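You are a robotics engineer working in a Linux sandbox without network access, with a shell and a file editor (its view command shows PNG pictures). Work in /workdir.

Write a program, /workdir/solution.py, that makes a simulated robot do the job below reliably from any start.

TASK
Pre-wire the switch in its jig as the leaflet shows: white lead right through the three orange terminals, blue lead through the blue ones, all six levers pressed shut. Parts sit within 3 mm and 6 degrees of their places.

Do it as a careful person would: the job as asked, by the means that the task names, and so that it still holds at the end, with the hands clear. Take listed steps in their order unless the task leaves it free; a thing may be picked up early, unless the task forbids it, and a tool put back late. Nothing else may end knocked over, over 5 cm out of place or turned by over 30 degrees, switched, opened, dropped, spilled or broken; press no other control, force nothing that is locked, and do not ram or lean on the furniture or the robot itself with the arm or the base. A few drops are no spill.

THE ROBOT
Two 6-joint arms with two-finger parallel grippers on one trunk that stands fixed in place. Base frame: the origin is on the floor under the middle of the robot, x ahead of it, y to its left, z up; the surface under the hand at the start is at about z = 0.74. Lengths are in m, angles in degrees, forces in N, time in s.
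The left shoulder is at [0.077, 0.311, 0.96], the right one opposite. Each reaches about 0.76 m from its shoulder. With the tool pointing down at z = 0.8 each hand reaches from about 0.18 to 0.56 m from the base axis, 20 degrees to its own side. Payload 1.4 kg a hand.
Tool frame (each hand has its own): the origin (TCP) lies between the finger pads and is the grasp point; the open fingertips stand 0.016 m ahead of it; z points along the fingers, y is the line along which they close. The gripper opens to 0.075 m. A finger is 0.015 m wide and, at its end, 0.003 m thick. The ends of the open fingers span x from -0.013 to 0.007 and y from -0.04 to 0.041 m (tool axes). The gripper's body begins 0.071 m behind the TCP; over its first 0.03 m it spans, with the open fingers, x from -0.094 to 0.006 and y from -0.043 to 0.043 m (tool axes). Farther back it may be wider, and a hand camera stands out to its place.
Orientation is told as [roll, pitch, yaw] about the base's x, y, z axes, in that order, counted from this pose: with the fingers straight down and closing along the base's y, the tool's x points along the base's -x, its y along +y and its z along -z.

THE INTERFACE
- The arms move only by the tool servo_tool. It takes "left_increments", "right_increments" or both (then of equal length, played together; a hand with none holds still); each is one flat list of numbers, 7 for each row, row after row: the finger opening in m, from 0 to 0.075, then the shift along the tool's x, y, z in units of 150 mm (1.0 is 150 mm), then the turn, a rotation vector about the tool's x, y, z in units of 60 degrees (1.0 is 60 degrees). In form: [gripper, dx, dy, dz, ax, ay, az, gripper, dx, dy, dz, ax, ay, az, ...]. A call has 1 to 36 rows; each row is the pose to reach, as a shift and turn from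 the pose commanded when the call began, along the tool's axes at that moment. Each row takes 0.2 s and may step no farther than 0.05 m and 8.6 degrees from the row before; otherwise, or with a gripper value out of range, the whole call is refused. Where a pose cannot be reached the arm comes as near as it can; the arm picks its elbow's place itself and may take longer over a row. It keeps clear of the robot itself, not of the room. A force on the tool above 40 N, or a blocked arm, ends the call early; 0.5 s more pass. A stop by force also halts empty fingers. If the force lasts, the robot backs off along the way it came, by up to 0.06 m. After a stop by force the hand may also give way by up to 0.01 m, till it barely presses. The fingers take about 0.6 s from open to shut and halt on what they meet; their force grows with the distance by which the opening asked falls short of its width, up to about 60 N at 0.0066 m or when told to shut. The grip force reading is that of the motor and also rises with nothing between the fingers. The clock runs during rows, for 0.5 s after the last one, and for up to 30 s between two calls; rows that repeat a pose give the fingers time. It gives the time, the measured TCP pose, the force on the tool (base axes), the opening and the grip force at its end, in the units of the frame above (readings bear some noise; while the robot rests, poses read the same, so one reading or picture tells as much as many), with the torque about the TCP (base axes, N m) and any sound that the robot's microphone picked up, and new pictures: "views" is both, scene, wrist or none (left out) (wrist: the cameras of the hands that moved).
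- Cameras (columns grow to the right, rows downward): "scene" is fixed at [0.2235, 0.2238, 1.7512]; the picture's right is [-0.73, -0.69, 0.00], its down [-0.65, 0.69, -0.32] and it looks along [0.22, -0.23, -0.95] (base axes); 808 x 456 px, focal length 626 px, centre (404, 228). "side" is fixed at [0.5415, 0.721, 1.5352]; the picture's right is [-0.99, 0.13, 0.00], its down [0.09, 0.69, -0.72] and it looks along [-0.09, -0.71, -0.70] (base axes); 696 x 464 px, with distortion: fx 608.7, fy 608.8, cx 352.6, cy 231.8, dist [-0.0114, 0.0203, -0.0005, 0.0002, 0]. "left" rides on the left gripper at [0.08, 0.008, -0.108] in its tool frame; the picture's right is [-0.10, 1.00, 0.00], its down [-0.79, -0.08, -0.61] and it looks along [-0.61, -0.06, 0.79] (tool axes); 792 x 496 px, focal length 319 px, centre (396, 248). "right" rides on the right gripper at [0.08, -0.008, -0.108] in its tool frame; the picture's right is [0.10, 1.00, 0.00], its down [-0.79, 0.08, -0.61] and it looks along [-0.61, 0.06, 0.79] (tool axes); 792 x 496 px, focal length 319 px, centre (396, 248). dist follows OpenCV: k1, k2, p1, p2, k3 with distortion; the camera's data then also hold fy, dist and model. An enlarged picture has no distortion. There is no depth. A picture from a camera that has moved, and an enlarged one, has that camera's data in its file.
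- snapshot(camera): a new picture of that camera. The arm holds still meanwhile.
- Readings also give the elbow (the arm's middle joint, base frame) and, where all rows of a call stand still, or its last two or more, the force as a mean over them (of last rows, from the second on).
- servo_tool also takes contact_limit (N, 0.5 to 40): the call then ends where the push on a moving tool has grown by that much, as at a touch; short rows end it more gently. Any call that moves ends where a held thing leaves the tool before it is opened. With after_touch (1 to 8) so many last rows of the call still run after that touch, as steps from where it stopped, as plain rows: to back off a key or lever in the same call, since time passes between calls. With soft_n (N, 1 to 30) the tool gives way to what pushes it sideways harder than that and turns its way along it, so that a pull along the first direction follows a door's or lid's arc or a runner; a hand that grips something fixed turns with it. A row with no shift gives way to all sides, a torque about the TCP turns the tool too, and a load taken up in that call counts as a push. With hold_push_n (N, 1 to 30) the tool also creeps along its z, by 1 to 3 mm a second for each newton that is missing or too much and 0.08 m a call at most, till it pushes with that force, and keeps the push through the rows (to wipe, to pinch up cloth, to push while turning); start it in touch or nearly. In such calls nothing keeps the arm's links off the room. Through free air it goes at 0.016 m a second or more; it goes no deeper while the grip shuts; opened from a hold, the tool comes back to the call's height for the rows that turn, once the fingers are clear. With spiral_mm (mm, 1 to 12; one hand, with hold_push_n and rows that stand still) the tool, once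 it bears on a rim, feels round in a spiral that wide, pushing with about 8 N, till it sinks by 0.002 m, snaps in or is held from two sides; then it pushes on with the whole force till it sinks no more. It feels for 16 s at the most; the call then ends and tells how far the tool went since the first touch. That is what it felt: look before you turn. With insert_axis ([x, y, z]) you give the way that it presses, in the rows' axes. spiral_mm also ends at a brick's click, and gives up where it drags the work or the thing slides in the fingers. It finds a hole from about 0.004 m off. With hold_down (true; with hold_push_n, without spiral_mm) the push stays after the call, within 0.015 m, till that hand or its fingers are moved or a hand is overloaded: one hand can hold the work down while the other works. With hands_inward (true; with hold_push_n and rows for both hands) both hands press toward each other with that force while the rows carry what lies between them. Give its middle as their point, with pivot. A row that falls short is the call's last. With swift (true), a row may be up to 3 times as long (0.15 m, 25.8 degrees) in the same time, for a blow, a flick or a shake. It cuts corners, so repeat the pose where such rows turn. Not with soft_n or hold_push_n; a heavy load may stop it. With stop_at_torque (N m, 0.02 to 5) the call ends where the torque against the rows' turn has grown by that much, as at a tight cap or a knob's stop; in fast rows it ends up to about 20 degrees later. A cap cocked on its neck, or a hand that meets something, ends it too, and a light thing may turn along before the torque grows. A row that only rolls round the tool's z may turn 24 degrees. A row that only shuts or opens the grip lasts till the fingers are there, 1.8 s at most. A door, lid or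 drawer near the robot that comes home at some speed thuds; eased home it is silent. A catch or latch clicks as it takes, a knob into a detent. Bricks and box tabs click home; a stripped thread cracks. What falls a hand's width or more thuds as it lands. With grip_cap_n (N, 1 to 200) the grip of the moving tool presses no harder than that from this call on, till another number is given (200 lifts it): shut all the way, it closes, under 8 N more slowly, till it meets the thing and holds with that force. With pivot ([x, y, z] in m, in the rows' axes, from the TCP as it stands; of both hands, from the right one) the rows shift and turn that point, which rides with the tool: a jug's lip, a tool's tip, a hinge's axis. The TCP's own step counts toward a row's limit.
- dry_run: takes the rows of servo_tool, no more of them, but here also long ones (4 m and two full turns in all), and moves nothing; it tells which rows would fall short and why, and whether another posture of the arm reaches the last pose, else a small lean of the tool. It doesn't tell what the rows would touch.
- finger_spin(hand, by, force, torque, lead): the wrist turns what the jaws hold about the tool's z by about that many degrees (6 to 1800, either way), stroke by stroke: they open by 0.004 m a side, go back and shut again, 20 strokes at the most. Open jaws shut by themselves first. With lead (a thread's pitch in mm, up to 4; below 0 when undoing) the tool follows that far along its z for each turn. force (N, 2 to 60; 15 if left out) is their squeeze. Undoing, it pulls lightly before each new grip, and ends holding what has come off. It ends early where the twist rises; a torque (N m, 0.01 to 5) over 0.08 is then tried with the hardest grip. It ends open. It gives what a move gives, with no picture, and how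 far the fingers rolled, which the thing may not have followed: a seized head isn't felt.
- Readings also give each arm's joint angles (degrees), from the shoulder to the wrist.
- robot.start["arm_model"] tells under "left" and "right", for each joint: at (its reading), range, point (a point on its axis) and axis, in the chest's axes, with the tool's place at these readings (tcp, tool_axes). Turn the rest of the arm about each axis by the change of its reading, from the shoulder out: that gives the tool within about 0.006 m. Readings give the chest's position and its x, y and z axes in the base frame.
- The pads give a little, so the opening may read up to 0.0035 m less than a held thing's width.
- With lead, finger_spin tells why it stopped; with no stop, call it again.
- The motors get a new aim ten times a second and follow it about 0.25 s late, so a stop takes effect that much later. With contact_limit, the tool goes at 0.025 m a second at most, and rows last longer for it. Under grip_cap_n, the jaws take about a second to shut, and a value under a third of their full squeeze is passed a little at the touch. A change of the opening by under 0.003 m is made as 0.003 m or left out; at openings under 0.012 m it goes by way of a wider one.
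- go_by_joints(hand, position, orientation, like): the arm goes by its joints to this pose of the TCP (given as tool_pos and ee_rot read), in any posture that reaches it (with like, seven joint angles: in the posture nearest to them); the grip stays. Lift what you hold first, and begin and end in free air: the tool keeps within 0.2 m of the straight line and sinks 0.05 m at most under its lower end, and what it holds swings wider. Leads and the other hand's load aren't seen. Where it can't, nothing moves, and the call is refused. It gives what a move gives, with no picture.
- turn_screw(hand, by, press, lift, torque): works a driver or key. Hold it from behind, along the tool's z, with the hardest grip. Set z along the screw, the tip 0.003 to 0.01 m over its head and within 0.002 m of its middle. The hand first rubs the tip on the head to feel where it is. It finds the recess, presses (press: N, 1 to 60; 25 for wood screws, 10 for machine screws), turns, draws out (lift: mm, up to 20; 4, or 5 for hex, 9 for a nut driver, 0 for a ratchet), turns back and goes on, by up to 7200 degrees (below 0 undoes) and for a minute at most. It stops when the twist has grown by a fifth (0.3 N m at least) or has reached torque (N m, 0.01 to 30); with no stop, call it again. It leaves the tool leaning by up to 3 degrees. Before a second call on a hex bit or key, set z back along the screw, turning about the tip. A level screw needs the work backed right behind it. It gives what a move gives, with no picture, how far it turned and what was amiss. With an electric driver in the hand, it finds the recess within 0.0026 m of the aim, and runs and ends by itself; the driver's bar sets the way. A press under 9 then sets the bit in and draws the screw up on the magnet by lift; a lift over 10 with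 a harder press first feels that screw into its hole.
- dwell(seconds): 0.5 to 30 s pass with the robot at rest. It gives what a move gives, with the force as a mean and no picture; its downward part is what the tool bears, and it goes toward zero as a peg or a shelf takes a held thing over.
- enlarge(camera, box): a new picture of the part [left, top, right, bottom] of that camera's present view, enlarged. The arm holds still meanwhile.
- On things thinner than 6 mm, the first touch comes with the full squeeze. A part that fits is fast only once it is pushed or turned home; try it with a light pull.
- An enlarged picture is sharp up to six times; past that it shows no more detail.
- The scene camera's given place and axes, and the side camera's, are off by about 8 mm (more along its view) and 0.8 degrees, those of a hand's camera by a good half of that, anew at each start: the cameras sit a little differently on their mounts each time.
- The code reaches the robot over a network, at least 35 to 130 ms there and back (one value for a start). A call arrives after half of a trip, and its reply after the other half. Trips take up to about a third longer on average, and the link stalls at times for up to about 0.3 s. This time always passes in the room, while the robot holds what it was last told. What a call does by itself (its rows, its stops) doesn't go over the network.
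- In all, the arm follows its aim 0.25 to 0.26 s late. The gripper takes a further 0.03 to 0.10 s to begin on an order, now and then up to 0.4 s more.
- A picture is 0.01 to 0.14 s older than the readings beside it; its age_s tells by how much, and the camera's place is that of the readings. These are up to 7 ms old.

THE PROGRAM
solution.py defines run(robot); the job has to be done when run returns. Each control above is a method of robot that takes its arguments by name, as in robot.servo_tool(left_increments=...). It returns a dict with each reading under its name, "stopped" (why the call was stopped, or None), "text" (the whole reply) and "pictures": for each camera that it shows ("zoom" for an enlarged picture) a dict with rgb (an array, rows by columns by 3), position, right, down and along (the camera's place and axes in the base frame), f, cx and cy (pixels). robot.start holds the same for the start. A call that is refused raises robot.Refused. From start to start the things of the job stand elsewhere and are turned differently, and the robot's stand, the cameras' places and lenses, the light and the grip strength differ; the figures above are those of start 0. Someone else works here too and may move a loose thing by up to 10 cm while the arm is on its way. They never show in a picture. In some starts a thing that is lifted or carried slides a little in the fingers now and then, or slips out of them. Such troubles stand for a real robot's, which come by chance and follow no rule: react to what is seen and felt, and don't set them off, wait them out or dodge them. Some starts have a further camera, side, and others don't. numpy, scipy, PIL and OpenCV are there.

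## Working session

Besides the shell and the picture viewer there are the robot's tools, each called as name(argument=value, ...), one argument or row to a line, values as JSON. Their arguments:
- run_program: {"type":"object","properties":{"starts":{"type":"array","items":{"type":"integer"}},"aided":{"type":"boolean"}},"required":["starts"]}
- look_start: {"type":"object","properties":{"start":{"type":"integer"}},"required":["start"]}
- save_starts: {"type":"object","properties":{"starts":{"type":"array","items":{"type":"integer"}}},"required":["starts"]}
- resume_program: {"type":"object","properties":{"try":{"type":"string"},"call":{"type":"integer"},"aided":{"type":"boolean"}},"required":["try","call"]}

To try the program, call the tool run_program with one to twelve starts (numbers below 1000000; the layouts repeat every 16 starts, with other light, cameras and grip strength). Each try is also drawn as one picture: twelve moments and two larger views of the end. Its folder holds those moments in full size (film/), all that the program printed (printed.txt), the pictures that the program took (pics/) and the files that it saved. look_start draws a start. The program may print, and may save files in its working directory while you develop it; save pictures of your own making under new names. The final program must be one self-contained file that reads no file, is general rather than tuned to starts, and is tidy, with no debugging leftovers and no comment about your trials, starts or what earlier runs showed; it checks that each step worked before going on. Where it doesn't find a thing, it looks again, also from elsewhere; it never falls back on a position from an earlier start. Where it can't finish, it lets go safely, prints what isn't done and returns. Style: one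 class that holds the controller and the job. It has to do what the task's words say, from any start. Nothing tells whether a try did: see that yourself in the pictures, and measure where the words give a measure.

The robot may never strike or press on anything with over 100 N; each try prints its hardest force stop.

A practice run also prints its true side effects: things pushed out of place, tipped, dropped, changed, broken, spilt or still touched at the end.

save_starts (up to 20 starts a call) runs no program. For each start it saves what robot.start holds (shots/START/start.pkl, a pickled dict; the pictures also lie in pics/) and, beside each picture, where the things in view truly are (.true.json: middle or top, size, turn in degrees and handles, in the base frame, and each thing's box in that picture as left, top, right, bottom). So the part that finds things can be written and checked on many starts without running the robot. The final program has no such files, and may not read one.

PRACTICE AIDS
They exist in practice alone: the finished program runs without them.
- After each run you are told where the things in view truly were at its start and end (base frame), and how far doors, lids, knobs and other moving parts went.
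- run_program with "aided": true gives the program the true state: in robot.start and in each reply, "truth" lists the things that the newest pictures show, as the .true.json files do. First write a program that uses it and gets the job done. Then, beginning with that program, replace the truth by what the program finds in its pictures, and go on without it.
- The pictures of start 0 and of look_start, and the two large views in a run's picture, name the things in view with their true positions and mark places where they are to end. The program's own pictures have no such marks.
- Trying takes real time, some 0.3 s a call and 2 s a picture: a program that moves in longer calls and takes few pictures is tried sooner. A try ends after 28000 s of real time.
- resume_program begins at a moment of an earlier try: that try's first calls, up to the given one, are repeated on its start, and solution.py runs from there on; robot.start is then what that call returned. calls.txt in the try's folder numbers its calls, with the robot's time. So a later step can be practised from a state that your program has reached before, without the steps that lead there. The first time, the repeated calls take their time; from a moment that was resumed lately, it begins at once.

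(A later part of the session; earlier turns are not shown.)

```bash
cd /workdir && cat src/a_geometry.py src/b_vision.py
```

```text
"""Pre-wires the triple switch: seats it in its jig, threads both leads and shuts the six levers.

Things are found by laying solid models over the pictures. One Kalman filter keeps their poses together with
the errors of the joint readings and of the cameras' mounts. Models are in mm, all else in m and radians.
A model's x points to the dotted end (a lead's: to its tail), its y to the orange side.
"""
from functools import lru_cache, partial
from itertools import product
from types import SimpleNamespace as Record

import cv2
import numpy as np
from numpy.linalg import inv, norm, solve
from scipy.ndimage import binary_closing, binary_dilation, binary_opening, distance_transform_edt, uniform_filter1d
from scipy.spatial import ConvexHull
from scipy.spatial.transform import Rotation

MM, DEG = 0.001, np.pi / 180

# The bench and the things on it.
BENCH_Z = 0.74
MIDDLE = np.array([0.46, 0, BENCH_Z])               # of the part of the bench that the hands reach
CLUTTER_HEIGHT, LEAFLET_LEAN = 0.09, 20 * DEG
LOOSE = ('switch', 'white', 'blue')
THINGS = ('jig', 'rack', *LOOSE)
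SIDES = {'white': 1, 'blue': -1}                    # each lead's side of the switch
BLOCKS = (-19.5, 0, 19.5)                           # the terminal blocks' places along the switch (mm)
LEVERS = [(side, x) for side in (1, -1) for x in BLOCKS]
LEVER_OPEN, LEVER_LENGTH, PIVOT_Y, PIVOT_Z = 60, 17.6, 4.9, 29      # degrees, and mm
SEAT, NOTCH = 18 * MM, 25 * MM                      # heights of the switch in the jig and of the leads in the rack
REST = {'switch': 0, 'white': 1.6 * MM, 'blue': 1.6 * MM}           # and their heights on the bare bench
BARE_END = np.array([-58, 0, 0]) * MM               # a lead's tip in its own frame
HOME, STROKE = (31, 11, 22.5), 54.4                 # mm in the switch: a threaded lead's middle, and its tip's depth
ENTERED, THROUGH = 7, 52                            # the tip's depths (mm) in the first terminal, and through the last
GIVE = 2.5                                          # mm less that will do once the levers are being shut

# The arms and hands.
HANDS = ('left', 'right')
OTHER = {'left': 'right', 'right': 'left'}
JOINTS = [0, 1, 3, 4, 5, 6]                         # the readings list one fixed joint more
ROW_UNITS = np.repeat([0.15, 60 * DEG], 3)
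WRIST, REACH = (-0.044, 0, -0.24), 0.56             # the wrist in the tool's frame, and how far the arm carries it
WIDE, SHUT = 0.075, -0.002                          # the fingers' true openings; the pads give where they meet
TIP = np.array([2, 0, 16]) * MM                     # middle of the fingertips in the tool's frame
PINCH = np.array([3, 0, 12]) * MM                   # the point between the pads that holds a lever
SIGHT = np.array([-0.4, 0, 0.917])                  # a hand camera's line of sight that passes clear of its fingers
STIFFNESS = np.array([80, 80, 80, 10, 10, 10])      # of the joints, N m a radian
PLAY = np.array([.53, 1.3, .8, .65, .67, .68]) * DEG    # first guess of how far friction holds each joint back
OFFSETS = np.array([.9, .9, .9, 3.5, 2, 2.5]) * DEG     # how far the joint readings may be off
DRIFT = 0.1 * DEG                                   # change of these errors over a radian of travel
RUN_UP = 1.2 * DEG                                  # a joint that has slid this far stops where it is told to
MARGINS = np.array([[8, -8], [8, -8], [33, -8], [7, -7], [8, -8], [7, -7]]) * DEG       # kept from the joints' limits
STRAIGHT = 30 * DEG                                 # the elbow is never stretched beyond this

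# How the job is done.
ROUNDS = 24                                         # steps and recoveries before it is given up
LOW_Z, SAFE_Z = BENCH_Z + 0.075, BENCH_Z + 0.135    # the TCP travels this high: with a load over bare bench, and else
JAWS = {'switch': (0.04, WIDE), 'white': (0.001, 0.016), 'blue': (0.001, 0.016)}    # openings: least in a hold, before
DETOUR = 5                                          # what setting a thing down for a new grasp costs in planning
CRAMPED = 20                                        # and what it costs if the fingers would touch something
AIMS = ((0, .3), (0, .8), (.7, .3), (-.7, .3), (0, -.3), (0, 1.3))      # mm beside and above a mouth's axis, in turn
VIEWPOINTS = ((70, 32), (60, 45), (100, 35))        # bearings against the switch and elevations for watching a lead
ASTRIDE = 0.017                                     # the opening at which the fingers fit between the levers
HOLD_DOWN = 14 * np.array([0, -.46, -.89])          # N on an orange lever that keep the switch flat in its jig

# The pictures.
CELLS = {'jig': 2 * MM, 'rack': 2 * MM, 'switch': 2 * MM, 'white': MM, 'blue': MM}      # grain of the search
FIT_NOISE = np.repeat([0.15 * MM, 0.12 * DEG], 3)
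BENCH, WOOD, PALE, ORANGE, BLUE, COPPER, DARK = range(7)
# For each paint, mean and spread of log(r/g), log(b/g) and log(g), taken against the bench's colour.
PAINTS = np.array([[.01, -.01, -.15, .04, .055, .35], [.39, -.5, -.15, .07, .15, .4], [.11, .05, .2, .04, .05, .3],
                   [.72, -.55, -.4, .13, .22, .35], [-.57, .48, -.15, .22, .2, .35], [.46, -.2, -.03, .17, .12, .35],
                   [.12, .04, -.8, .055, .07, .25]])


# ---------------------------------------------------------------- poses and kinematics

def pose(shift=(0, 0, 0), turn=(0, 0, 0)):
    T = np.eye(4)
    T[:3, :3], T[:3, 3] = cv2.Rodrigues(np.array(turn, float))[0], shift
    return T


def yawed(angle):
    return pose(turn=(0, 0, angle))


def pitched(angle):
    return pose(turn=(0, angle, 0))


def framed(axes, origin):
    """The pose with these three axes, which need not be quite square."""
    return pose(origin, cv2.Rodrigues(np.array(axes, float).T.copy())[0].ravel())


def twist(T):
    return np.r_[T[:3, 3], cv2.Rodrigues(T[:3, :3].copy())[0].ravel()]


def carry(T, points):
    return np.asarray(points, float) @ T[:3, :3].T + T[:3, 3]


def adjoint(T):
    R = T[:3, :3]
    return np.block([[R, np.cross(T[:3, 3], R.T).T], [np.zeros((3, 3)), R]])


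def heading(T):
    return np.arctan2(T[1, 0], T[0, 0])


def apart(A, B):
    """Distance and angle between two poses."""
    d = twist(inv(A) @ B)
    return norm(d[:3]), norm(d[3:])


def raised(T, height):
    return pose((0, 0, height)) @ T


DOWN = pitched(np.pi)                   # the tool's axes when it points down at yaw 0


def forward(arm, q):
    """The tool's pose at the joint angles q, with a point on and the direction of each joint's axis."""
    T, points, axes = arm.stand.T, [], []
    for point, axis, angle in zip(arm.points, arm.axes, q - arm.zero):
        points.append(carry(T, point))
        axes.append(T[:3, :3] @ axis)
        step = pose(turn=axis * angle)
        step[:3, 3] = point - step[:3, :3] @ point
        T = T @ step
    return T @ arm.tool, np.array(points), np.array(axes)


def jacobian(points, axes, at):
    return np.c_[np.cross(axes, at - points), axes].T


def inverse(arm, goal, q):
    """The joint angles near q that bring the tool to goal, or None."""
    for _ in range(30):
        T, points, axes = forward(arm, q)
        miss = np.r_[goal[:3, 3] - T[:3, 3], twist(goal @ inv(T))[3:]]
        if np.abs(miss).max() < 2e-5:
            return (q + np.pi) % (2 * np.pi) - np.pi
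        J = jacobian(points, axes, T[:3, 3])
        step = solve(J.T @ J + 1e-5 * np.eye(6), J.T @ miss)
        q = q + step / max(1, np.abs(step).max() / 0.5)
    return None


def posture(arm, goal):
    """The joint angles for goal, if the arm gets there well within its limits; else None."""
    wrist = carry(inv(arm.stand.T) @ goal, WRIST) - arm.points[0]
    if norm(wrist) > REACH:
        return None
    swing = np.arctan2(wrist[1], wrist[0]) - np.arctan2(*(arm.points[3] - arm.points[0])[1::-1])
    q = np.array([arm.zero[0] + swing * arm.axes[0, 2], .6, 1.4, 1, np.pi / 2, 0])
    T, _, axes = forward(arm, q)
    q[5] = np.arctan2(np.cross(T[:3, 1], goal[:3, 1]) @ axes[5], T[:3, 1] @ goal[:3, 1])
    q = inverse(arm, goal, q)
    return q if q is not None and (q > arm.limits[:, 0]).all() and (q < arm.limits[:, 1]).all() else None


# ---------------------------------------------------------------- solid models

def box(xs, ys, zs):
    return np.array(list(product(xs, ys, zs)), float)


def peg(x, y, radius, zs, sides=16):
    angles = np.arange(sides) * 2 * np.pi / sides
    return np.array([(x + radius * np.cos(a), y + radius * np.sin(a), z) for a in angles for z in zs])


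def model(solids, gap=1.5):
    """Faces of the (corners, paint) convex solids, and points along their edges."""
    planes, edge = [], []
    for corners, paint in solids:
        faces = ConvexHull(corners).equations
        faces = faces[np.unique(faces.round(4), axis=0, return_index=True)[1]]
        planes.append(faces * [1, 1, 1, MM])
        on = np.abs(corners @ faces[:, :3].T + faces[:, 3]) < 1e-3
        for i, j in zip(*np.nonzero(np.triu(on.astype(int) @ on.T >= 2, 1))):
            span, normals = corners[j] - corners[i], faces[on[i] & on[j]][:2, :3]
            count, along = int(np.ceil(norm(span) / gap)), span / norm(span)
            edge += [((corners[i] + span * (k + .5) / count) * MM, along, normals, paint) for k in range(count)]
    points, tangents, normals, edge_paints = map(np.array, zip(*edge))
    return Record(planes=planes, corners=[corners * MM for corners, _ in solids], paints=[p for _, p in solids],
                  points=points, tangents=tangents, normals=normals, edge_paints=edge_paints)


def encloses(shape, points):
    return any((points @ faces[:, :3].T + faces[:, 3] < 0).all(1).any() for faces in shape.planes)


def collides(shape, T, others):
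    return any(encloses(shape, carry(inv(T) @ P, other.points)) or encloses(other, carry(inv(P) @ T, shape.points))
               for other, P in others)


def on_lever(side, x, degrees, points):
    """Points given across, along and above a lever, in the switch's frame."""
    return carry(pose((x, PIVOT_Y, PIVOT_Z), (degrees * DEG, 0, 0)), points) * [1, side, 1]


def lever_solid(side, x, degrees):
    return on_lever(side, x, degrees, box((-5.3, 5.3), (-2, LEVER_LENGTH), (-1.1, 1.3))), ORANGE if side > 0 else BLUE


@lru_cache(None)
def switch_model(angles):
    plate = np.vstack([box((-50, 50), (-16, 16), (4.2, 9.2)), box((-38, 38), (-29, 29), (4.2, 9.2))])
    blocks = [(box((x - 8, x + 8), (-21, 21), (9.2, 27.5)), PALE) for x in BLOCKS]
    return model([(plate, PALE)] + blocks + [lever_solid(*lever, a) for lever, a in zip(LEVERS, angles)])


@lru_cache(None)
def hand_model(opening):
    """The fingers at this opening (mm) and the gripper's body; only the fingers' ends are true to shape."""
    cuts = [box(xs, ys, [z]) for z, xs, ys in (
        (16, (5.2, -1.9), (0, 1.5)), (15, (7, -4.6), (0, 2.7)), (-2, (7, -19.9), (0, 5.7)),
        (-12, (7, -28.8), (.8, 7.5)), (-28, (7, -43.2), (1.5, 14)), (-71, (7, -94), (3, 22)))]
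    pieces = [np.vstack(cuts[a:b]) + [0, opening / 2, 0] for a, b in ((0, 3), (2, 4), (3, 5), (4, 6))]
    body = [box((-94, 7), (-56, 56), (-71, -100)), box((-90, 2), (-45, 45), (-100, -250))]
    hand = model([(V, DARK) for V in [V * [1, side, 1] for V in pieces for side in (1, -1)] + body], 1)
    keep = hand.points[:, 2] > -20 * MM
    for field in ('points', 'tangents', 'normals', 'edge_paints'):
        setattr(hand, field, getattr(hand, field)[keep])
    return hand


def jig_model():
    solids = [(box((-79.6, 79.6), (-51.6, 51.6), (0, 18)), WOOD)]
    solids += [(peg(70, 11 * side, 5.6, (18, 18.2)), paint) for side, paint in ((1, PALE), (-1, BLUE))]
    solids += [(box((52 * end, 61.1 * end), (-13, 13), (18, 30.6)), WOOD) for end in (1, -1)]
    for end, side in product((1, -1), (1, -1)):
        solids += [(peg(70 * end, 42.15 * side, 3.1, (18, 20)), PALE),
                   (box((20 * end, 37 * end), (32.7 * side, 39 * side), (18, 30.6)), WOOD)]
    return model(solids)


def rack_model():
    solids = [(box((-61.6, 61.6), (-41.5, 41.5), (0, 6)), WOOD)] + [(peg(x, 0, 2.8, (6, 8.2)), PALE) for x in (-12, 12)]
    walls = [((-22, 22), (-16, 16)), ((22, 42), (28, 42)), ((-42, -22), (-42, -28))]
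    for xs, (foot, top) in product(((-40, -32), (46, 54)), walls):
        solids.append((np.vstack([box(xs, foot, (6, 23)), box(xs, top, [29])]), WOOD))
    return model(solids)


def lead_model(paint):
    return model([(peg(0, 0, 1.6, (-4, 58), 12)[:, [2, 0, 1]], paint),
                  (peg(0, 0, .95, (-58, -4), 8)[:, [2, 0, 1]], COPPER)], 1)


# Balls (x, y, z, radius) in the tool's frame that enclose the hand above its fingertips, and its camera.
HAND_BALLS = np.array([[-20, 0, -25, 22], [-45, 0, -50, 25], [-72, 28, -85, 28], [-72, -28, -85, 28],
                       [-15, 28, -85, 28], [-15, -28, -85, 28], [-44, 0, -140, 50], [-44, 0, -210, 60],
                       [40, 0, -120, 20], [88, 0, -118, 28]]) * MM


def arm_balls(arm, q):
    T, points, _ = forward(arm, q)
    links = np.vstack([np.linspace(points[1], points[2], 5), np.linspace(points[2], points[3], 6), points[4]])
    return np.vstack([links, carry(T, HAND_BALLS[:, :3])]), np.r_[np.full(len(links), 0.045), HAND_BALLS[:, 3]]


def gap_between(these, those):
    return (norm(these[0][:, None] - those[0], axis=2) - these[1][:, None] - those[1]).min()


# ---------------------------------------------------------------- pictures

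def bench_colour(rgb, usual=(112, 130, 118)):
    """The colour of the green bench in this picture, if enough of it shows."""
    some = cv2.blur(rgb, (3, 3))[::3, ::3].reshape(-1, 3) + 4.
    red, blue = np.log(some[:, 0] / some[:, 1]), np.log(some[:, 2] / some[:, 1])
    green = (red + blue < -.14) & (-.45 < red) & (red < -.02) & (-.35 < blue) & (blue < .12) & (some[:, 1] > 50)
    return np.median(some[green], 0) if green.mean() > 0.03 else np.array(usual, float)


def project(view, points):
    local = carry(inv(view.T), points)
    return local[..., :2] / np.maximum(local[..., 2:], 0.01) * view.f + view.centre


def paint_odds(view, rgb):
    """For each colour in rgb, the probability of each paint."""
    logs = np.log((rgb + 4) / view.bench)
    traits = np.stack([logs[..., 0] - logs[..., 1], logs[..., 2] - logs[..., 1], logs[..., 1]], -1)
    miss = (traits[..., None, :] - PAINTS[:, :3]) / PAINTS[:, 3:]
    odds = (1 + (miss ** 2).sum(-1) / 6) ** -4.5 / PAINTS[:, 3:].prod(1)
    return odds / odds.sum(-1, keepdims=True)


def sample(view, pixels):
    return cv2.remap(view.rgb, pixels.astype(np.float32), None, cv2.INTER_LINEAR, borderMode=cv2.BORDER_REPLICATE)


def cast(things, eye, points):
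    """Where (1 is at the point) and on what paint the rays from eye through the points first meet a thing."""
    nearest, paints = np.full(len(points), np.inf), np.full(len(points), BENCH)
    for shape, T in things:
        origin, rays = carry(inv(T), eye), (points - eye) @ T[:3, :3]
        for faces, paint in zip(shape.planes, shape.paints):
            rate = faces[:, :3] @ rays.T
            at = -(faces[:, :3] @ origin + faces[:, 3])[:, None] / np.where(rate == 0, 1e-12, rate)
            enter, leave = np.where(rate < 0, at, -np.inf).max(0), np.where(rate >= 0, at, np.inf).min(0)
            hit = (enter < leave) & (enter > 0) & (enter < nearest)
            nearest[hit], paints[hit] = enter[hit], paint
    return nearest, paints


def outline(view, shape, T, others):
    """The edge points of the shape that this view should show between two paints."""
    eye, points = view.T[:3, 3], carry(T, shape.points)
    rays, pixels, normals = points - eye, project(view, points), shape.normals @ T[:3, :3].T
    rim = np.einsum('nkj,nj->nk', normals, rays).prod(1) < 0
    index = np.nonzero(rim & (pixels > 3).all(1) & (pixels < np.array(view.rgb.shape[1::-1]) - 4).all(1))[0]
    points, rays = points[index], rays[index]
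    out = np.cross(rays, shape.tangents[index] @ T[:3, :3].T)
    out *= (np.sign((out * normals[index].sum(1)).sum(1)) / norm(out, axis=1))[:, None]
    things, depth = [(shape, T), *others], norm(rays, axis=1)
    at_inner, inner = cast(things, eye, points - out * 0.01 * MM)
    at_outer, outer = cast(things, eye, points + out * 0.3 * MM)
    keep = (inner == shape.edge_paints[index]) & (inner != outer)
    keep &= (at_inner > 1 - 1.5 * MM / depth) & (at_outer > 1 - 3 * MM / depth)
    across = out[keep] @ view.T[:3, :2]
    return Record(points=shape.points[index[keep]], pixels=pixels[index[keep]], inner=inner[keep], outer=outer[keep],
                  across=across / norm(across, axis=1, keepdims=True))


def match(view, edge, reach):
    """How far across the outline (pixels) the picture shows each of its edges, and how surely (0 to 1)."""
    steps, rows = np.arange(-reach - 4, reach + 5), np.arange(len(edge.pixels))
    grid = edge.pixels[:, None] + steps[:, None] * edge.across[:, None]
    rgb = sum(sample(view, grid + k * edge.across[:, None, ::-1] * [1.2, -1.2]) for k in (-1, 0, 1)) / 3
    odds = uniform_filter1d(paint_odds(view, rgb), 3, axis=1)
    inner, outer = odds[rows, :, edge.inner], odds[rows, :, edge.outer]
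    outer = outer + (1 - inner - outer) * np.where(edge.outer == BENCH, .4, .1)[:, None]
    likely = np.sqrt((inner[:, 1:-7] + .003) * (outer[:, 7:-1] + .003))
    slope = norm(rgb[:, 2:] - rgb[:, :-2], axis=2)
    best = (likely * np.sqrt(slope[:, 3:-3]) * np.exp(-.5 * (steps[4:-4] / reach) ** 2)).argmax(1)
    peak = best + 2 + np.argmax([slope[rows, best + k] for k in (2, 3, 4)], 0)
    before, top, after = (slope[rows, peak + k] for k in (-1, 0, 1))
    nudge = np.clip((before - after) / (2 * np.minimum(before - 2 * top + after, -1e-3)), -.7, .7)
    return steps[peak + 1] + nudge, np.clip(likely[rows, best] * 2 - .3, 0, 1) * np.clip(top / 20, 0, 1)


def fit(view, shape, T, others, spread, start=None):
    """Lays the shape over the picture. T is the expected pose and spread its covariance; start is a better guess."""
    expected, hold = T, inv(spread)
    scale = view.f / norm(T[:3, 3] - view.T[:3, 3])
    doubt = np.sqrt(np.diag(spread)[:3].max()) + 0.04 * np.sqrt(np.diag(spread)[4:].max())
    reach = np.clip(2.5 * doubt, 3 * MM, 8 * MM) * scale
    if start is not None:
        T, reach = start, 4 * MM * scale
    for reach in [int(r) for r in reach / 2. ** np.arange(5) if r > 4] + [3, 3]:
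        edge = outline(view, shape, T, others)
        if len(edge.pixels) < 12:
            return Record(T=expected, share=0, count=0, outlined=False)
        offset, sure = match(view, edge, reach)
        seen = edge.pixels + offset[:, None] * edge.across
        for width in np.maximum(reach / np.array([1, 2, 3, 4]), 1):
            M = inv(view.T) @ T
            local = carry(M, edge.points)
            miss = ((seen - project(view, carry(T, edge.points))) * edge.across).sum(1)
            pull = np.c_[edge.across, -(edge.across * local[:, :2]).sum(1) / local[:, 2]] * view.f / local[:, 2:]
            J = np.c_[pull @ M[:3, :3], np.cross(edge.points, pull @ M[:3, :3])]
            weight = sure / (1 + (miss / width) ** 2) ** 2 / (2 * width) ** 2
            info = J.T @ (J * weight[:, None])
            step = solve(info + hold, J.T @ (weight * miss) - hold @ twist(inv(expected) @ T))
            T = T @ pose(step[:3], step[3:])
    good = (sure > .3) & (np.abs(miss) < max(1.5, 0.35 * MM * scale))
    return Record(T=T, info=info, share=good.mean(), count=good.sum(), outlined=True)


def guess(view, shape, T, others, spread):
    """Of many poses drawn round T with this covariance, the one whose outline shows best."""
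    edge, random = outline(view, shape, T, others), np.random.default_rng(0)
    some, scale = slice(None, None, len(edge.points) // 100 + 1), MM * view.f / norm(T[:3, 3] - view.T[:3, 3])
    odds = cv2.GaussianBlur(paint_odds(view, view.rgb[::2, ::2]).astype(np.float32), (0, 0), max(scale / 3, .5))
    draws = np.zeros((1, 6))
    for shrink in (1, .4, .2, .1):
        draws = np.resize(draws[:30], (3000, 6)) + random.multivariate_normal(np.zeros(6), spread, 3000) * shrink
        turns = Rotation.from_rotvec(draws[:, 3:]).as_matrix()
        points = edge.points[some] @ turns.transpose(0, 2, 1) + draws[:, None, :3]
        pixels = project(view, carry(T, points)) + np.multiply.outer([-1, 2.5], edge.across[some] * scale)[:, None]
        column, row = np.moveaxis(np.clip(pixels / 2 + .5, 0, np.array(odds.shape[1::-1]) - 1).astype(int), -1, 0)
        inside, outside = odds[row, column, edge.inner[some]]
        draws = draws[np.argsort((outside - inside).sum(1) + .3 * (draws @ inv(spread) * draws).sum(1))]
    return T @ pose(*draws[0].reshape(2, 3))


def lengthwise(view, shape, T, others):
    """The slide or end-for-end turn after which a lead fitted at T shows its colours clearly better, if any."""
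    eye, xs = view.T[:3, 3], np.arange(-130, 130.1, .5) * MM
    points = carry(T, box(xs, [0], [0]))
    aside = np.cross(points - eye, T[:3, 0])
    aside *= 3.5 * MM / norm(aside, axis=1, keepdims=True)
    pixels = project(view, np.array([points, points - aside, points + aside]))
    odds = paint_odds(view, sample(view, pixels))
    shown = ((pixels > 0) & (pixels < view.rgb.shape[1::-1])).all((0, 2))
    shown &= cast(others, eye, points)[0] > 1 - 2 * MM / norm(points - eye, axis=1)
    bare = (odds[0] * odds[1:]).sum(-1).max(0)
    shifts, ways = np.array(list(product(xs[np.abs(xs) < 0.07], (1, -1)))).T
    along, score = (xs - shifts[:, None]) * ways[:, None], 10 * ways - np.abs(shifts) / 0.004
    for corners, paint in zip(shape.corners, shape.paints):
        covered = (along > corners[:, 0].min()) & (along < corners[:, 0].max())
        score += covered @ (np.log((odds[0, :, paint] + .1) / (bare + .1)) * shown)
    best = score.argmax()
    if score[best] < score[(ways > 0) & (np.abs(shifts) < 1.1 * MM)].max() + 12:
        return None
    return pose((shifts[best], 0, 0)) @ yawed(np.pi * (ways[best] < 0))


def overhead(view, middle, cells, cell):
    """The picture spread on a level grid round middle: the grid's points and the odds of each paint there."""
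    x, y = np.meshgrid(*(np.arange(-n, n + 1) * cell for n in cells))
    grid = np.dstack([x, y, 0 * x]) + middle
    pixels = project(view, grid)
    inside = ((pixels > 0) & (pixels < view.rgb.shape[1::-1])).all(-1, keepdims=True)
    return grid, np.where(inside, paint_odds(view, sample(view, pixels)), 1 / len(PAINTS)).astype(np.float32)


def search(view, shape, T, reach, turns, cell=2 * MM, count=3):
    """The poses, slid by up to reach and turned about the vertical from T, where the shape's paints fit best."""
    eye, origin = view.T[:3, 3], T[:3, 3]
    level = np.mean([carry(T, V)[:, 2].max() for V in shape.corners])
    half = int(norm(np.vstack(shape.corners), axis=1).max() / cell * 1.25) + 6
    cells = np.ceil(np.broadcast_to(reach, 2) / cell).astype(int)
    odds = cv2.GaussianBlur(overhead(view, np.r_[origin[:2], level], cells + half, cell)[1], (0, 0), .7)
    poses, scores = [pose(origin) @ yawed(a) @ pose(-origin) @ T for a in turns], []
    for Q in poses:
        drawn = np.zeros((2 * half + 1,) * 2, np.uint8)
        for V, paint in sorted(zip([carry(Q, V) for V in shape.corners], shape.paints), key=lambda s: s[0][:, 2].max()):
            flat = eye[:2] + (V[:, :2] - eye[:2]) * (level - eye[2]) / (V[:, 2:] - eye[2])
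            hull = cv2.convexHull((((flat - origin[:2]) / cell + half) * 16).astype(np.int32))
            cv2.fillConvexPoly(drawn, hull, paint, cv2.LINE_8, 4)
        ring = (cv2.dilate(drawn, np.ones((9, 9))) > 0) & (cv2.dilate(drawn, np.ones((3, 3))) == 0)
        layers = [(odds[..., paint].copy(), drawn == paint) for paint in np.unique(drawn)[1:]]
        layers.append((1 - odds[..., shape.paints[0]], ring))
        means = [cv2.matchTemplate(layer, np.float32(mask / mask.sum()), cv2.TM_CCORR) for layer, mask in layers]
        scores.append(np.mean(np.log(np.clip(means + means[-1:] * 2, 0, 1) + .02), 0))
    best, turn, found = np.max(scores, 0), np.argmax(scores, 0), []
    for _ in range(count):
        row, column = np.unravel_index(best.argmax(), best.shape)
        found.append(pose(np.r_[(np.array([column, row]) - cells) * cell, 0]) @ poses[turn[row, column]])
        cv2.circle(best, (int(column), int(row)), int(0.02 / cell), -9, -1)
    return found
```

```bash
cd /workdir && cat src/c_control.py
```

```text
# ---------------------------------------------------------------- the robot and its job

def sigmas(*values):
    """Standard deviations of a pose from three in mm and three in degrees."""
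    return np.array(values, float) * np.repeat([MM, DEG], 3)


def read_pose(reading, hand):
    roll, pitch, yaw = np.array(reading[hand + '_ee_rot']) * DEG
    return pose(reading[hand + '_tool_pos']) @ yawed(yaw) @ pitched(pitch) @ pose(turn=(roll, 0, 0)) @ DOWN


def camera_pose(picture):
    return framed([picture['right'], picture['down'], picture['along']], picture['position'])


def fingertips(point, yaw=0, lean=0):
    """The tool's pose with its tips at point (mm); it leans toward its camera's side."""
    return pose(np.array(point) * MM) @ yawed(yaw * DEG) @ pitched(-lean * DEG) @ DOWN @ pose(-TIP)


def backed(T, distance):
    return T @ pose((0, 0, -distance))


class Mishap(Exception):
    """A step did not go as it should."""


class Wiring:
    def __init__(self, robot):
        self.robot, self.reading = robot, robot.start
        self.frames, self.covariance, self.known = {}, np.zeros((0, 0)), set()
        self.arms = {hand: self.make_arm(hand) for hand in HANDS}
        self.lenses = {}
        self.shapes = {'jig': jig_model(), 'rack': rack_model(), 'white': lead_model(PALE), 'blue': lead_model(BLUE)}
        self.levers = dict.fromkeys(LEVERS, LEVER_OPEN)
        self.clutter, self.surveyed = None, False
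        self.missed = {name: [] for name in LOOSE}
        for camera in (*HANDS, 'scene'):
            picture = robot.start['pictures'][camera]
            T, parent, doubt = camera_pose(picture), None, sigmas(8, 8, 12, .8, .8, .8)
            if camera in HANDS:
                T, parent, doubt = inv(read_pose(robot.start, camera)) @ T, camera, sigmas(4, 4, 4, .35, .35, .35)
            self.enter(camera + ' camera', parent, T, doubt)
            self.lenses[camera] = Record(f=picture['f'], centre=np.array([picture['cx'], picture['cy']]),
                                         size=np.array(picture['rgb'].shape[1::-1]), bench=bench_colour(picture['rgb']))

    def make_arm(self, hand):
        start = self.robot.start
        self.enter(hand + ' stand', None, np.eye(4), sigmas(14, 10, 6, .45, .65, .3))
        self.enter(hand, hand + ' stand', None, OFFSETS)
        chain, chest = start['arm_model'][hand], framed(start['chest axes'], start['chest position'])
        axes = np.array(chain['axis'])[JOINTS] @ chest[:3, :3].T
        ranges = np.array(chain['range'])[JOINTS] * DEG
        arm = Record(points=carry(chest, chain['point'])[JOINTS], axes=axes / norm(axes, axis=1, keepdims=True),
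                     zero=np.array(chain['at'])[JOINTS] * DEG, tool=chest @ framed(chain['tool_axes'], chain['tcp']),
                     limits=ranges + MARGINS, stops=ranges + [2 * DEG, -2 * DEG], offset=np.zeros(6),
                     stand=self.frames[hand + ' stand'], command=read_pose(start, hand), anchored=False, grip=WIDE,
                     lag=np.c_[np.zeros(6), PLAY], lag_doubt=np.tile(np.eye(2) * (0.3 * DEG) ** 2, (6, 1, 1)))
        arm.q, arm.opening = inverse(arm, arm.command, arm.zero), start[hand + '_gripper_width']
        return arm

    # ------------------------------------------------------------ what is where

    def enter(self, name, parent, T, doubt):
        """Starts afresh on the pose of name, given in its parent's frame."""
        if name not in self.frames:
            self.frames[name] = Record(slot=slice(len(self.covariance), len(self.covariance) + 6))
            self.covariance = np.pad(self.covariance, (0, 6))
        frame = self.frames[name]
        frame.parent, frame.T = parent, T
        self.covariance[frame.slot] = self.covariance[:, frame.slot] = 0
        self.loosen(name, doubt)

    def loosen(self, name, doubt):
        slot = self.frames[name].slot
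        self.covariance[slot, slot] += np.diag(doubt ** 2)

    def attach(self, name, parent, doubt):
        """From now on name rides with parent."""
        frame, T = self.frames[name], self.where(name)
        change = np.eye(len(self.covariance))
        change[frame.slot] = adjoint(inv(T)) @ (self.sway(name) - self.sway(parent))
        self.covariance = change @ self.covariance @ change.T
        frame.parent, frame.T = parent, inv(self.where(parent)) @ T
        self.loosen(name, doubt)

    def displace(self, name, step):
        """Name turns out to lie this step from where it was thought to be."""
        frame, change = self.frames[name], np.eye(len(self.covariance))
        change[frame.slot, frame.slot] = adjoint(inv(step))
        frame.T, self.covariance = frame.T @ step, change @ self.covariance @ change.T
        self.loosen(name, sigmas(2, 0, 0, 0, 1, 1))

    def where(self, name):
        if name is None:
            return np.eye(4)
        if name in HANDS:
            return forward(self.arms[name], self.joints(name))[0]
        return self.where(self.frames[name].parent) @ self.frames[name].T

    def joints(self, hand):
        return self.arms[hand].q + self.arms[hand].offset

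    def sway(self, name):
        """How the errors that the filter keeps move name, as twists in the base frame."""
        if name is None:
            return np.zeros((6, len(self.covariance)))
        frame = self.frames[name]
        J = self.sway(frame.parent)
        if name in HANDS:
            J[:, frame.slot] = jacobian(*forward(self.arms[name], self.joints(name))[1:], np.zeros(3))
        else:
            J[:, frame.slot] = adjoint(self.where(name))
        return J

    def shape(self, name):
        if name in HANDS:
            return hand_model(round(self.arms[name].opening / MM, 1))
        return switch_model(tuple(self.levers.values())) if name == 'switch' else self.shapes[name]

    def things(self, but=None):
        return [(self.shape(n), self.where(n)) for n in THINGS if n in self.known and n != but]

    def others(self, name):
        return self.things(name) + [(self.shape(hand), self.where(hand)) for hand in HANDS if hand != name]

    def load(self, hand):
        return next((name for name in LOOSE if name in self.known and self.frames[name].parent == hand), None)

    def slack(self, name):
        """The covariance of what may have happened to name unnoticed: a slide between the pads, or a shift."""
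        frame = self.frames[name]
        if frame.parent in HANDS:
            spread = adjoint(inv(frame.T)) * sigmas(4, .2, 4, .3, 8, .3)
            return spread @ spread.T
        if frame.parent == 'switch':
            return np.diag(sigmas(5, .3, .3, 0, .5, .5) ** 2)
        if name in LOOSE:
            return np.diag(sigmas(4, 4, 3, 6 * (name == 'switch'), 6, 6) ** 2)
        return np.diag(sigmas(3, 3, 3, 1, 1, 1) ** 2)

    # ------------------------------------------------------------ looking

    def picture(self, camera, about=None, margin=0.015):
        """A new view: the whole, or enlarged round the points about."""
        lens = self.lenses[camera]
        if about is None:
            picture = self.robot.snapshot(camera=camera)['pictures'][camera]
        else:
            plain = Record(T=self.where(camera + ' camera'), f=lens.f, centre=lens.centre)
            pixels = project(plain, about)
            room = np.ptp(pixels, axis=0) + 2 * margin * lens.f / norm(np.mean(about, 0) - plain.T[:3, 3])
            half = lens.size * np.clip((room / lens.size).max(), 1 / 5, 1) / 2
            middle = np.clip((pixels.min(0) + pixels.max(0)) / 2, half, lens.size - half)
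            corners = np.r_[middle - half, middle + half].round().astype(int).tolist()
            picture = self.robot.enlarge(camera=camera, box=corners)['pictures']['zoom']
        lens.bench = bench_colour(picture['rgb'], lens.bench)
        return Record(camera=camera + ' camera', T=self.where(camera + ' camera'), bench=lens.bench, f=picture['f'],
                      centre=np.array([picture['cx'], picture['cy']]) - .5,
                      rgb=cv2.GaussianBlur(picture['rgb'].astype(np.float32), (0, 0), .8))

    def look(self, camera, *names, margin=0.015):
        return self.picture(camera, np.vstack([carry(self.where(n), self.shape(n).points[::5]) for n in names]), margin)

    def doubt(self, camera, name):
        """How the filter's errors show in a camera's fit of name, and the covariance of that fit's error."""
        H = adjoint(inv(self.where(name))) @ (self.sway(name) - self.sway(camera))
        free_lead = name in SIDES and self.frames[name].parent != 'switch'
        sight = np.r_[self.seen_from(name, camera)[:3, 3], 0, 0, 0] * (0.04 if free_lead else 0.006)
        return H, H @ self.covariance @ H.T + np.diag(FIT_NOISE ** 2) + np.outer(sight, sight)

    def best_fit(self, view, name, starts):
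        """Fits name where it is expected and, if that goes poorly, where it may have got to."""
        view.T, T, shape, others = self.where(view.camera), self.where(name), self.shape(name), self.others(name)
        spread = self.doubt(view.camera, name)[1]
        found = max((fit(view, shape, T, others, spread, start) for start in starts), key=lambda f: f.share)
        if found.share < 0.7 and found.outlined:
            spread = spread + self.slack(name)
            wider = fit(view, shape, T, others, spread, guess(view, shape, T, others, spread))
            return wider if wider.share > max(found.share + 0.15, 0.5) else found
        return found

    def update(self, view, name, starts, least):
        """Fits name in the view and, if at least that share of its outline is there, updates the filter."""
        found = self.best_fit(view, name, starts)
        if found.share < least or found.count < 20:
            return False
        miss, slot = twist(inv(self.where(name)) @ found.T), self.frames[name].slot
        if name in LOOSE and miss @ solve(self.doubt(view.camera, name)[1], miss) > 12:
            self.covariance[slot, slot] += self.slack(name)
        seen, total = inv(view.T) @ found.T, np.zeros(len(self.covariance))
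        for _ in range(3):
            H, spread = self.doubt(view.camera, name)
            gain = self.covariance @ H.T @ inv(spread)
            errors = gain @ (twist(self.seen_from(name, view.camera) @ seen) + H @ total) - total
            total += errors
            for key, frame in self.frames.items():
                if key in HANDS:
                    self.arms[key].offset += errors[frame.slot]
                else:
                    frame.T = frame.T @ pose(*errors[frame.slot].reshape(2, 3))
        self.covariance -= gain @ (spread - inv(inv(spread) + found.info)) @ gain.T
        view.T = self.where(view.camera)
        return True

    def measure(self, view, name, starts=(None,), least=0.35):
        """Tells whether the view shows name, and learns from it. A lead's colours tell where along it its ends are."""
        if not self.update(view, name, starts, least):
            return False
        step = lengthwise(view, self.shape(name), self.where(name), self.others(name)) if name in SIDES else None
        if step is None:
            return True
        self.displace(name, step)
        return self.update(view, name, (None,), least)

    def spot(self, view, name, reach=0.04, turn=12):
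        """Like measure, for a level thing that may be as far as reach and turn (degrees) from where it is expected."""
        view.T = self.where(view.camera)
        turns = np.arange(-turn, turn + 1, 4) * DEG
        starts = search(view, self.shape(name), self.where(name), reach, turns, CELLS[name], 2)
        return self.measure(view, name, starts, 0.5)

    def seen_from(self, frame, name):
        return inv(self.where(frame)) @ self.where(name)

    # ------------------------------------------------------------ moving

    def note(self, reply):
        """Takes in the readings of a reply."""
        for hand, arm in self.arms.items():
            coarse = np.array(reply[hand + '_joint angles'])[JOINTS] * DEG
            q = inverse(arm, arm.stand.T @ read_pose(reply, hand), coarse)
            q = coarse if q is None else q
            way = np.abs(q - arm.q).sum()
            if way > 0.1 * DEG:
                self.loosen(hand, np.full(6, DRIFT * np.sqrt(way + 0.3)))
            arm.q, arm.opening = q, reply[hand + '_gripper_width'] or SHUT
        self.reading = reply

    def command(self, hand, aims):
        """Sends the poses of these motor angles as rows."""
        arm, rows = self.arms[hand], []
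        last = arm.command
        for aim in np.clip(aims, *arm.stops.T):
            step = twist(inv(arm.stand.T @ last) @ forward(arm, aim)[0])
            parts = int(max(norm(step[:3]) / 0.045, norm(step[3:]) / (8 * DEG))) + 1
            rows += [last @ pose(step[:3] * k / parts, step[3:] * k / parts) for k in range(1, parts + 1)]
            last = rows[-1]
        while rows:
            turns = [apart(arm.command, T)[1] for T in rows[:36]]
            count = next((k for k, turn in enumerate(turns) if turn > 150 * DEG), len(turns))
            batch, rows = rows[:count], rows[count:]
            numbers = [np.r_[arm.grip, twist(inv(arm.command) @ T) / ROW_UNITS] for T in batch]
            reply = self.robot.servo_tool(**{hand + '_increments': np.ravel(numbers).tolist()})
            self.note(reply)
            arm.command = batch[-1]
            if reply['stopped'] or 'out of reach' in reply['text']:
                arm.command, arm.anchored = read_pose(reply, hand), False
                raise Mishap(reply['stopped'] or f'the {hand} hand fell short')

    def anchor(self, hand):
        """Sends the hand to where it stands, so that the pose from which rows count is known exactly."""
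        arm, reading = self.arms[hand], self.reading
        arm.anchored = True
        self.note(self.robot.go_by_joints(hand=hand, position=reading[hand + '_tool_pos'],
                                          orientation=reading[hand + '_ee_rot'], like=reading[hand + '_joint angles']))
        arm.command = read_pose(reading, hand)

    def follow(self, hand, path, free=True):
        """Leads the joints along the path, each motor ahead of its joint by what friction holds it back."""
        arm = self.arms[hand]
        began, path = self.joints(hand), np.array(path)
        ways = np.clip(np.diff(path, axis=0, prepend=[began]) / (0.05 * DEG), -1, 1)
        aims = path - arm.offset + arm.lag[:, 0]
        ahead = aims + ways * arm.lag[:, 1]
        self.command(hand, [*ahead, ahead[-1], ahead[-1], aims[-1]])
        slid = (np.vstack([began, path])[-8:] - path[-1]) * -ways[-1]
        for k in np.nonzero(free & (slid.max(0) > 0.7 * RUN_UP))[0]:
            H, doubt = np.array([1, ways[-1, k]]), arm.lag_doubt[k] + np.eye(2) * (0.1 * DEG) ** 2
            gain = doubt @ H / (H @ doubt @ H + (0.12 * DEG) ** 2)
            arm.lag[k] = np.clip(arm.lag[k] + gain * (path[-1, k] - self.joints(hand)[k]), (-2 * DEG, 0), 2.5 * DEG)
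            arm.lag_doubt[k] = doubt - np.outer(gain, H @ doubt)

    def line(self, hand, goals, pace=0.012, q=None):
        """Joint angles along straight lines from q (or from here) through the goals, pace apart."""
        arm, q, path = self.arms[hand], self.joints(hand) if q is None else q, []
        T = forward(arm, q)[0]
        for goal in goals:
            step = twist(inv(T) @ goal)
            parts = int(max(norm(step[:3]), norm(step[3:]) * 0.2) / pace) + 1
            for k in range(1, parts + 1):
                nearer = inverse(arm, T @ pose(step[:3] * k / parts, step[3:] * k / parts), q)
                q = q if nearer is None or nearer[2] < STRAIGHT else nearer
                path.append(q)
            T = goal
        return path

    def move(self, hand, goal, pace=0.012, free=True):
        self.follow(hand, self.line(hand, [goal], pace), free)

    def stroke(self, hand, start, goal):
        """Goes to start and runs from there to goal. Joints with little to do get a run-up of their own."""
        back = self.line(hand, [start])
        end = self.line(hand, [goal], q=back[-1])[-1]
        way = end - back[-1]
        extra = np.sign(way) * np.minimum(np.abs(way) - RUN_UP, 0)
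        back = back + np.outer(np.linspace(0, 1, len(back) + 1)[1:], extra)
        self.follow(hand, back, False)
        self.follow(hand, np.linspace(back[-1], end, 7)[1:])

    def settle(self, hand, start, goal, frame, within):
        """Repeats a stroke through free air until the fingertips are within so many mm along the frame's axes."""
        for attempt in range(5):
            miss = (carry(self.where(hand), TIP) - carry(goal, TIP)) @ self.where(frame)[:3, :3]
            if norm(miss / MM / within) < 1 + 0.1 * attempt:
                return
            self.stroke(hand, start, goal)

    def push(self, hand, path, forces):
        """Leads the joints along the path with the motors so far beyond it that the fingertips bear on with forces."""
        arm, aims, last = self.arms[hand], [], path[0]
        for q, force in zip(path, forces):
            T, points, axes = forward(arm, q)
            give = force @ jacobian(points, axes, carry(T, TIP))[:3] / STIFFNESS
            ways = np.clip((q - last) / (0.05 * DEG) + np.clip(give / (0.5 * DEG), -1, 1), -1, 1)
            aims.append(q - arm.offset + arm.lag[:, 0] + ways * arm.lag[:, 1] + give)
            last = q
        self.command(hand, aims)

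    def path_over(self, hand, goal, height):
        """Joint angles that lead to goal by way of this height."""
        arm, here = self.arms[hand], self.where(hand)
        rise = height - here[2, 3]
        path = self.line(hand, [raised(here, rise)], 0.02) if rise > 0 else [self.joints(hand)]
        end = posture(arm, goal)
        if end is None:
            raise Mishap(f'the {hand} hand cannot reach where it has to go')
        above = posture(arm, raised(goal, height - goal[2, 3])) if goal[2, 3] < height else None
        for q in (end,) if above is None else (above, end):
            distance, angle = apart(forward(arm, path[-1])[0], forward(arm, q)[0])
            path += list(np.linspace(path[-1], q, int(max(distance / 0.025, angle / (6 * DEG))) + 2)[1:])
        return path

    def travel(self, hand, goal):
        """Goes to goal over everything on the bench; a load is kept low where the way is free."""
        name, path = self.load(hand), self.path_over(hand, goal, LOW_Z)
        if name is None or not all(self.passes(name, forward(self.arms[hand], q)[0]) for q in path):
            path = self.path_over(hand, goal, SAFE_Z)
        self.follow(hand, path, False)

    def fingers(self, hand, opening, cap=200):
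        arm = self.arms[hand]
        rows = [opening, 0, 0, 0, 0, 0, 0] * (2 + int(abs(opening - arm.opening) / 0.02))
        arm.grip = opening
        self.note(self.robot.servo_tool(**{hand + '_increments': rows}, grip_cap_n=cap))
        return arm.opening

    def grip(self, hand):
        """Shuts the fingers, slowly up to the touch so that nothing is jolted, and returns their opening."""
        self.fingers(hand, 0, 2)
        return self.fingers(hand, 0)

    def park(self, hand):
        rest = fingertips((240, 450, 930) if hand == 'left' else (265, -300, 930))
        if apart(self.where(hand), rest)[0] > 0.04:
            self.travel(hand, rest)
        if not self.arms[hand].anchored:
            self.anchor(hand)

    # ------------------------------------------------------------ planning

    def clutter_at(self, points):
        """The distances from these points to any clutter and to the foot of clutter that may be tall."""
        if self.clutter is None:
            return np.ones((2, len(points)))
        cells = ((points[:, :2] - self.clutter.origin) / self.clutter.cell).round().astype(int)
        index = tuple(np.clip(cells[:, ::-1], 0, np.array(self.clutter.low.shape) - 1).T)
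        return self.clutter.low[index], self.clutter.tall[index]

    def clearance(self, T):
        """The least gap between a hand at T and the bench, the clutter on it or the wall beyond the rack."""
        centres = carry(T, HAND_BALLS[:, :3])
        height, (low, tall) = centres[:, 2] - BENCH_Z, self.clutter_at(centres)
        gaps = [height + 0.01, np.hypot(low, np.maximum(height - CLUTTER_HEIGHT, 0)),
                tall * np.cos(LEAFLET_LEAN) + height * np.sin(LEAFLET_LEAN)]
        if 'rack' in self.known:
            gaps.append(centres[:, 1] - min(self.where('rack')[1, 3] - 0.22, -0.41))
        return (gaps - HAND_BALLS[:, 3]).min()

    def passes(self, name, T):
        """Whether a hand at T and the thing in it keep clear of all else."""
        shape, P = self.shape(name), raised(T @ self.frames[name].T, -0.008)
        return (self.clearance(T) > 0.01 and self.clutter_at(carry(P, shape.points))[0].min() > 0.015
                and not collides(shape, P, self.things(name)))

    def strain(self, hand, T):
        """How awkward this pose is for the hand: infinite out of reach, large near obstacles or stretched."""
        q = posture(self.arms[hand], T)
        if q is None:
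            return np.inf
        return (max(0, 0.025 - self.clearance(T)) / 0.01) ** 2 + (max(0, 60 * DEG - q[2]) / (20 * DEG)) ** 2

    def face(self, hand, target, bearing, elevation, distance, avoid=()):
        """Points the hand's camera at target from as near this bearing and elevation (degrees) as it can.

        It keeps away from the other arm, also in the postures in avoid that this will take.
        """
        options, avoid = [], [arm_balls(self.arms[OTHER[hand]], q) for q in (self.joints(OTHER[hand]), *avoid)]
        for turn, rise, more in product((0, 15, -15, 30, -30, 50, -50), (0, 10, -10, 20), (0, 0.04, 0.08, 0.12)):
            eye = self.frames[hand + ' camera'].T[:3, 3] + SIGHT * (distance + more)
            slant = yawed((bearing + turn) * DEG) @ pitched((elevation + rise) * DEG - np.arcsin(SIGHT[2])) @ DOWN
            options.append((abs(turn) / 20 + abs(rise) / 10 + more / 0.08, pose(target) @ slant @ pose(-eye)))
        best = (np.inf, None)
        for cost, T in sorted(options, key=lambda option: option[0]):
            q = posture(self.arms[hand], T) if cost < best[0] and T[2, 3] > BENCH_Z + 0.085 else None
            if q is not None and min(gap_between(arm_balls(self.arms[hand], q), balls) for balls in avoid) > 0.055:
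                best = min(best, (cost + self.strain(hand, T), T), key=lambda option: option[0])
        if best[0] < 10:
            self.travel(hand, best[1])
        return best[0] < 10

    def bearing(self, hand, target):
        """The direction (degrees) from the hand's shoulder to target."""
        return np.arctan2(*(target - self.arms[hand].points[0])[1::-1]) / DEG
```

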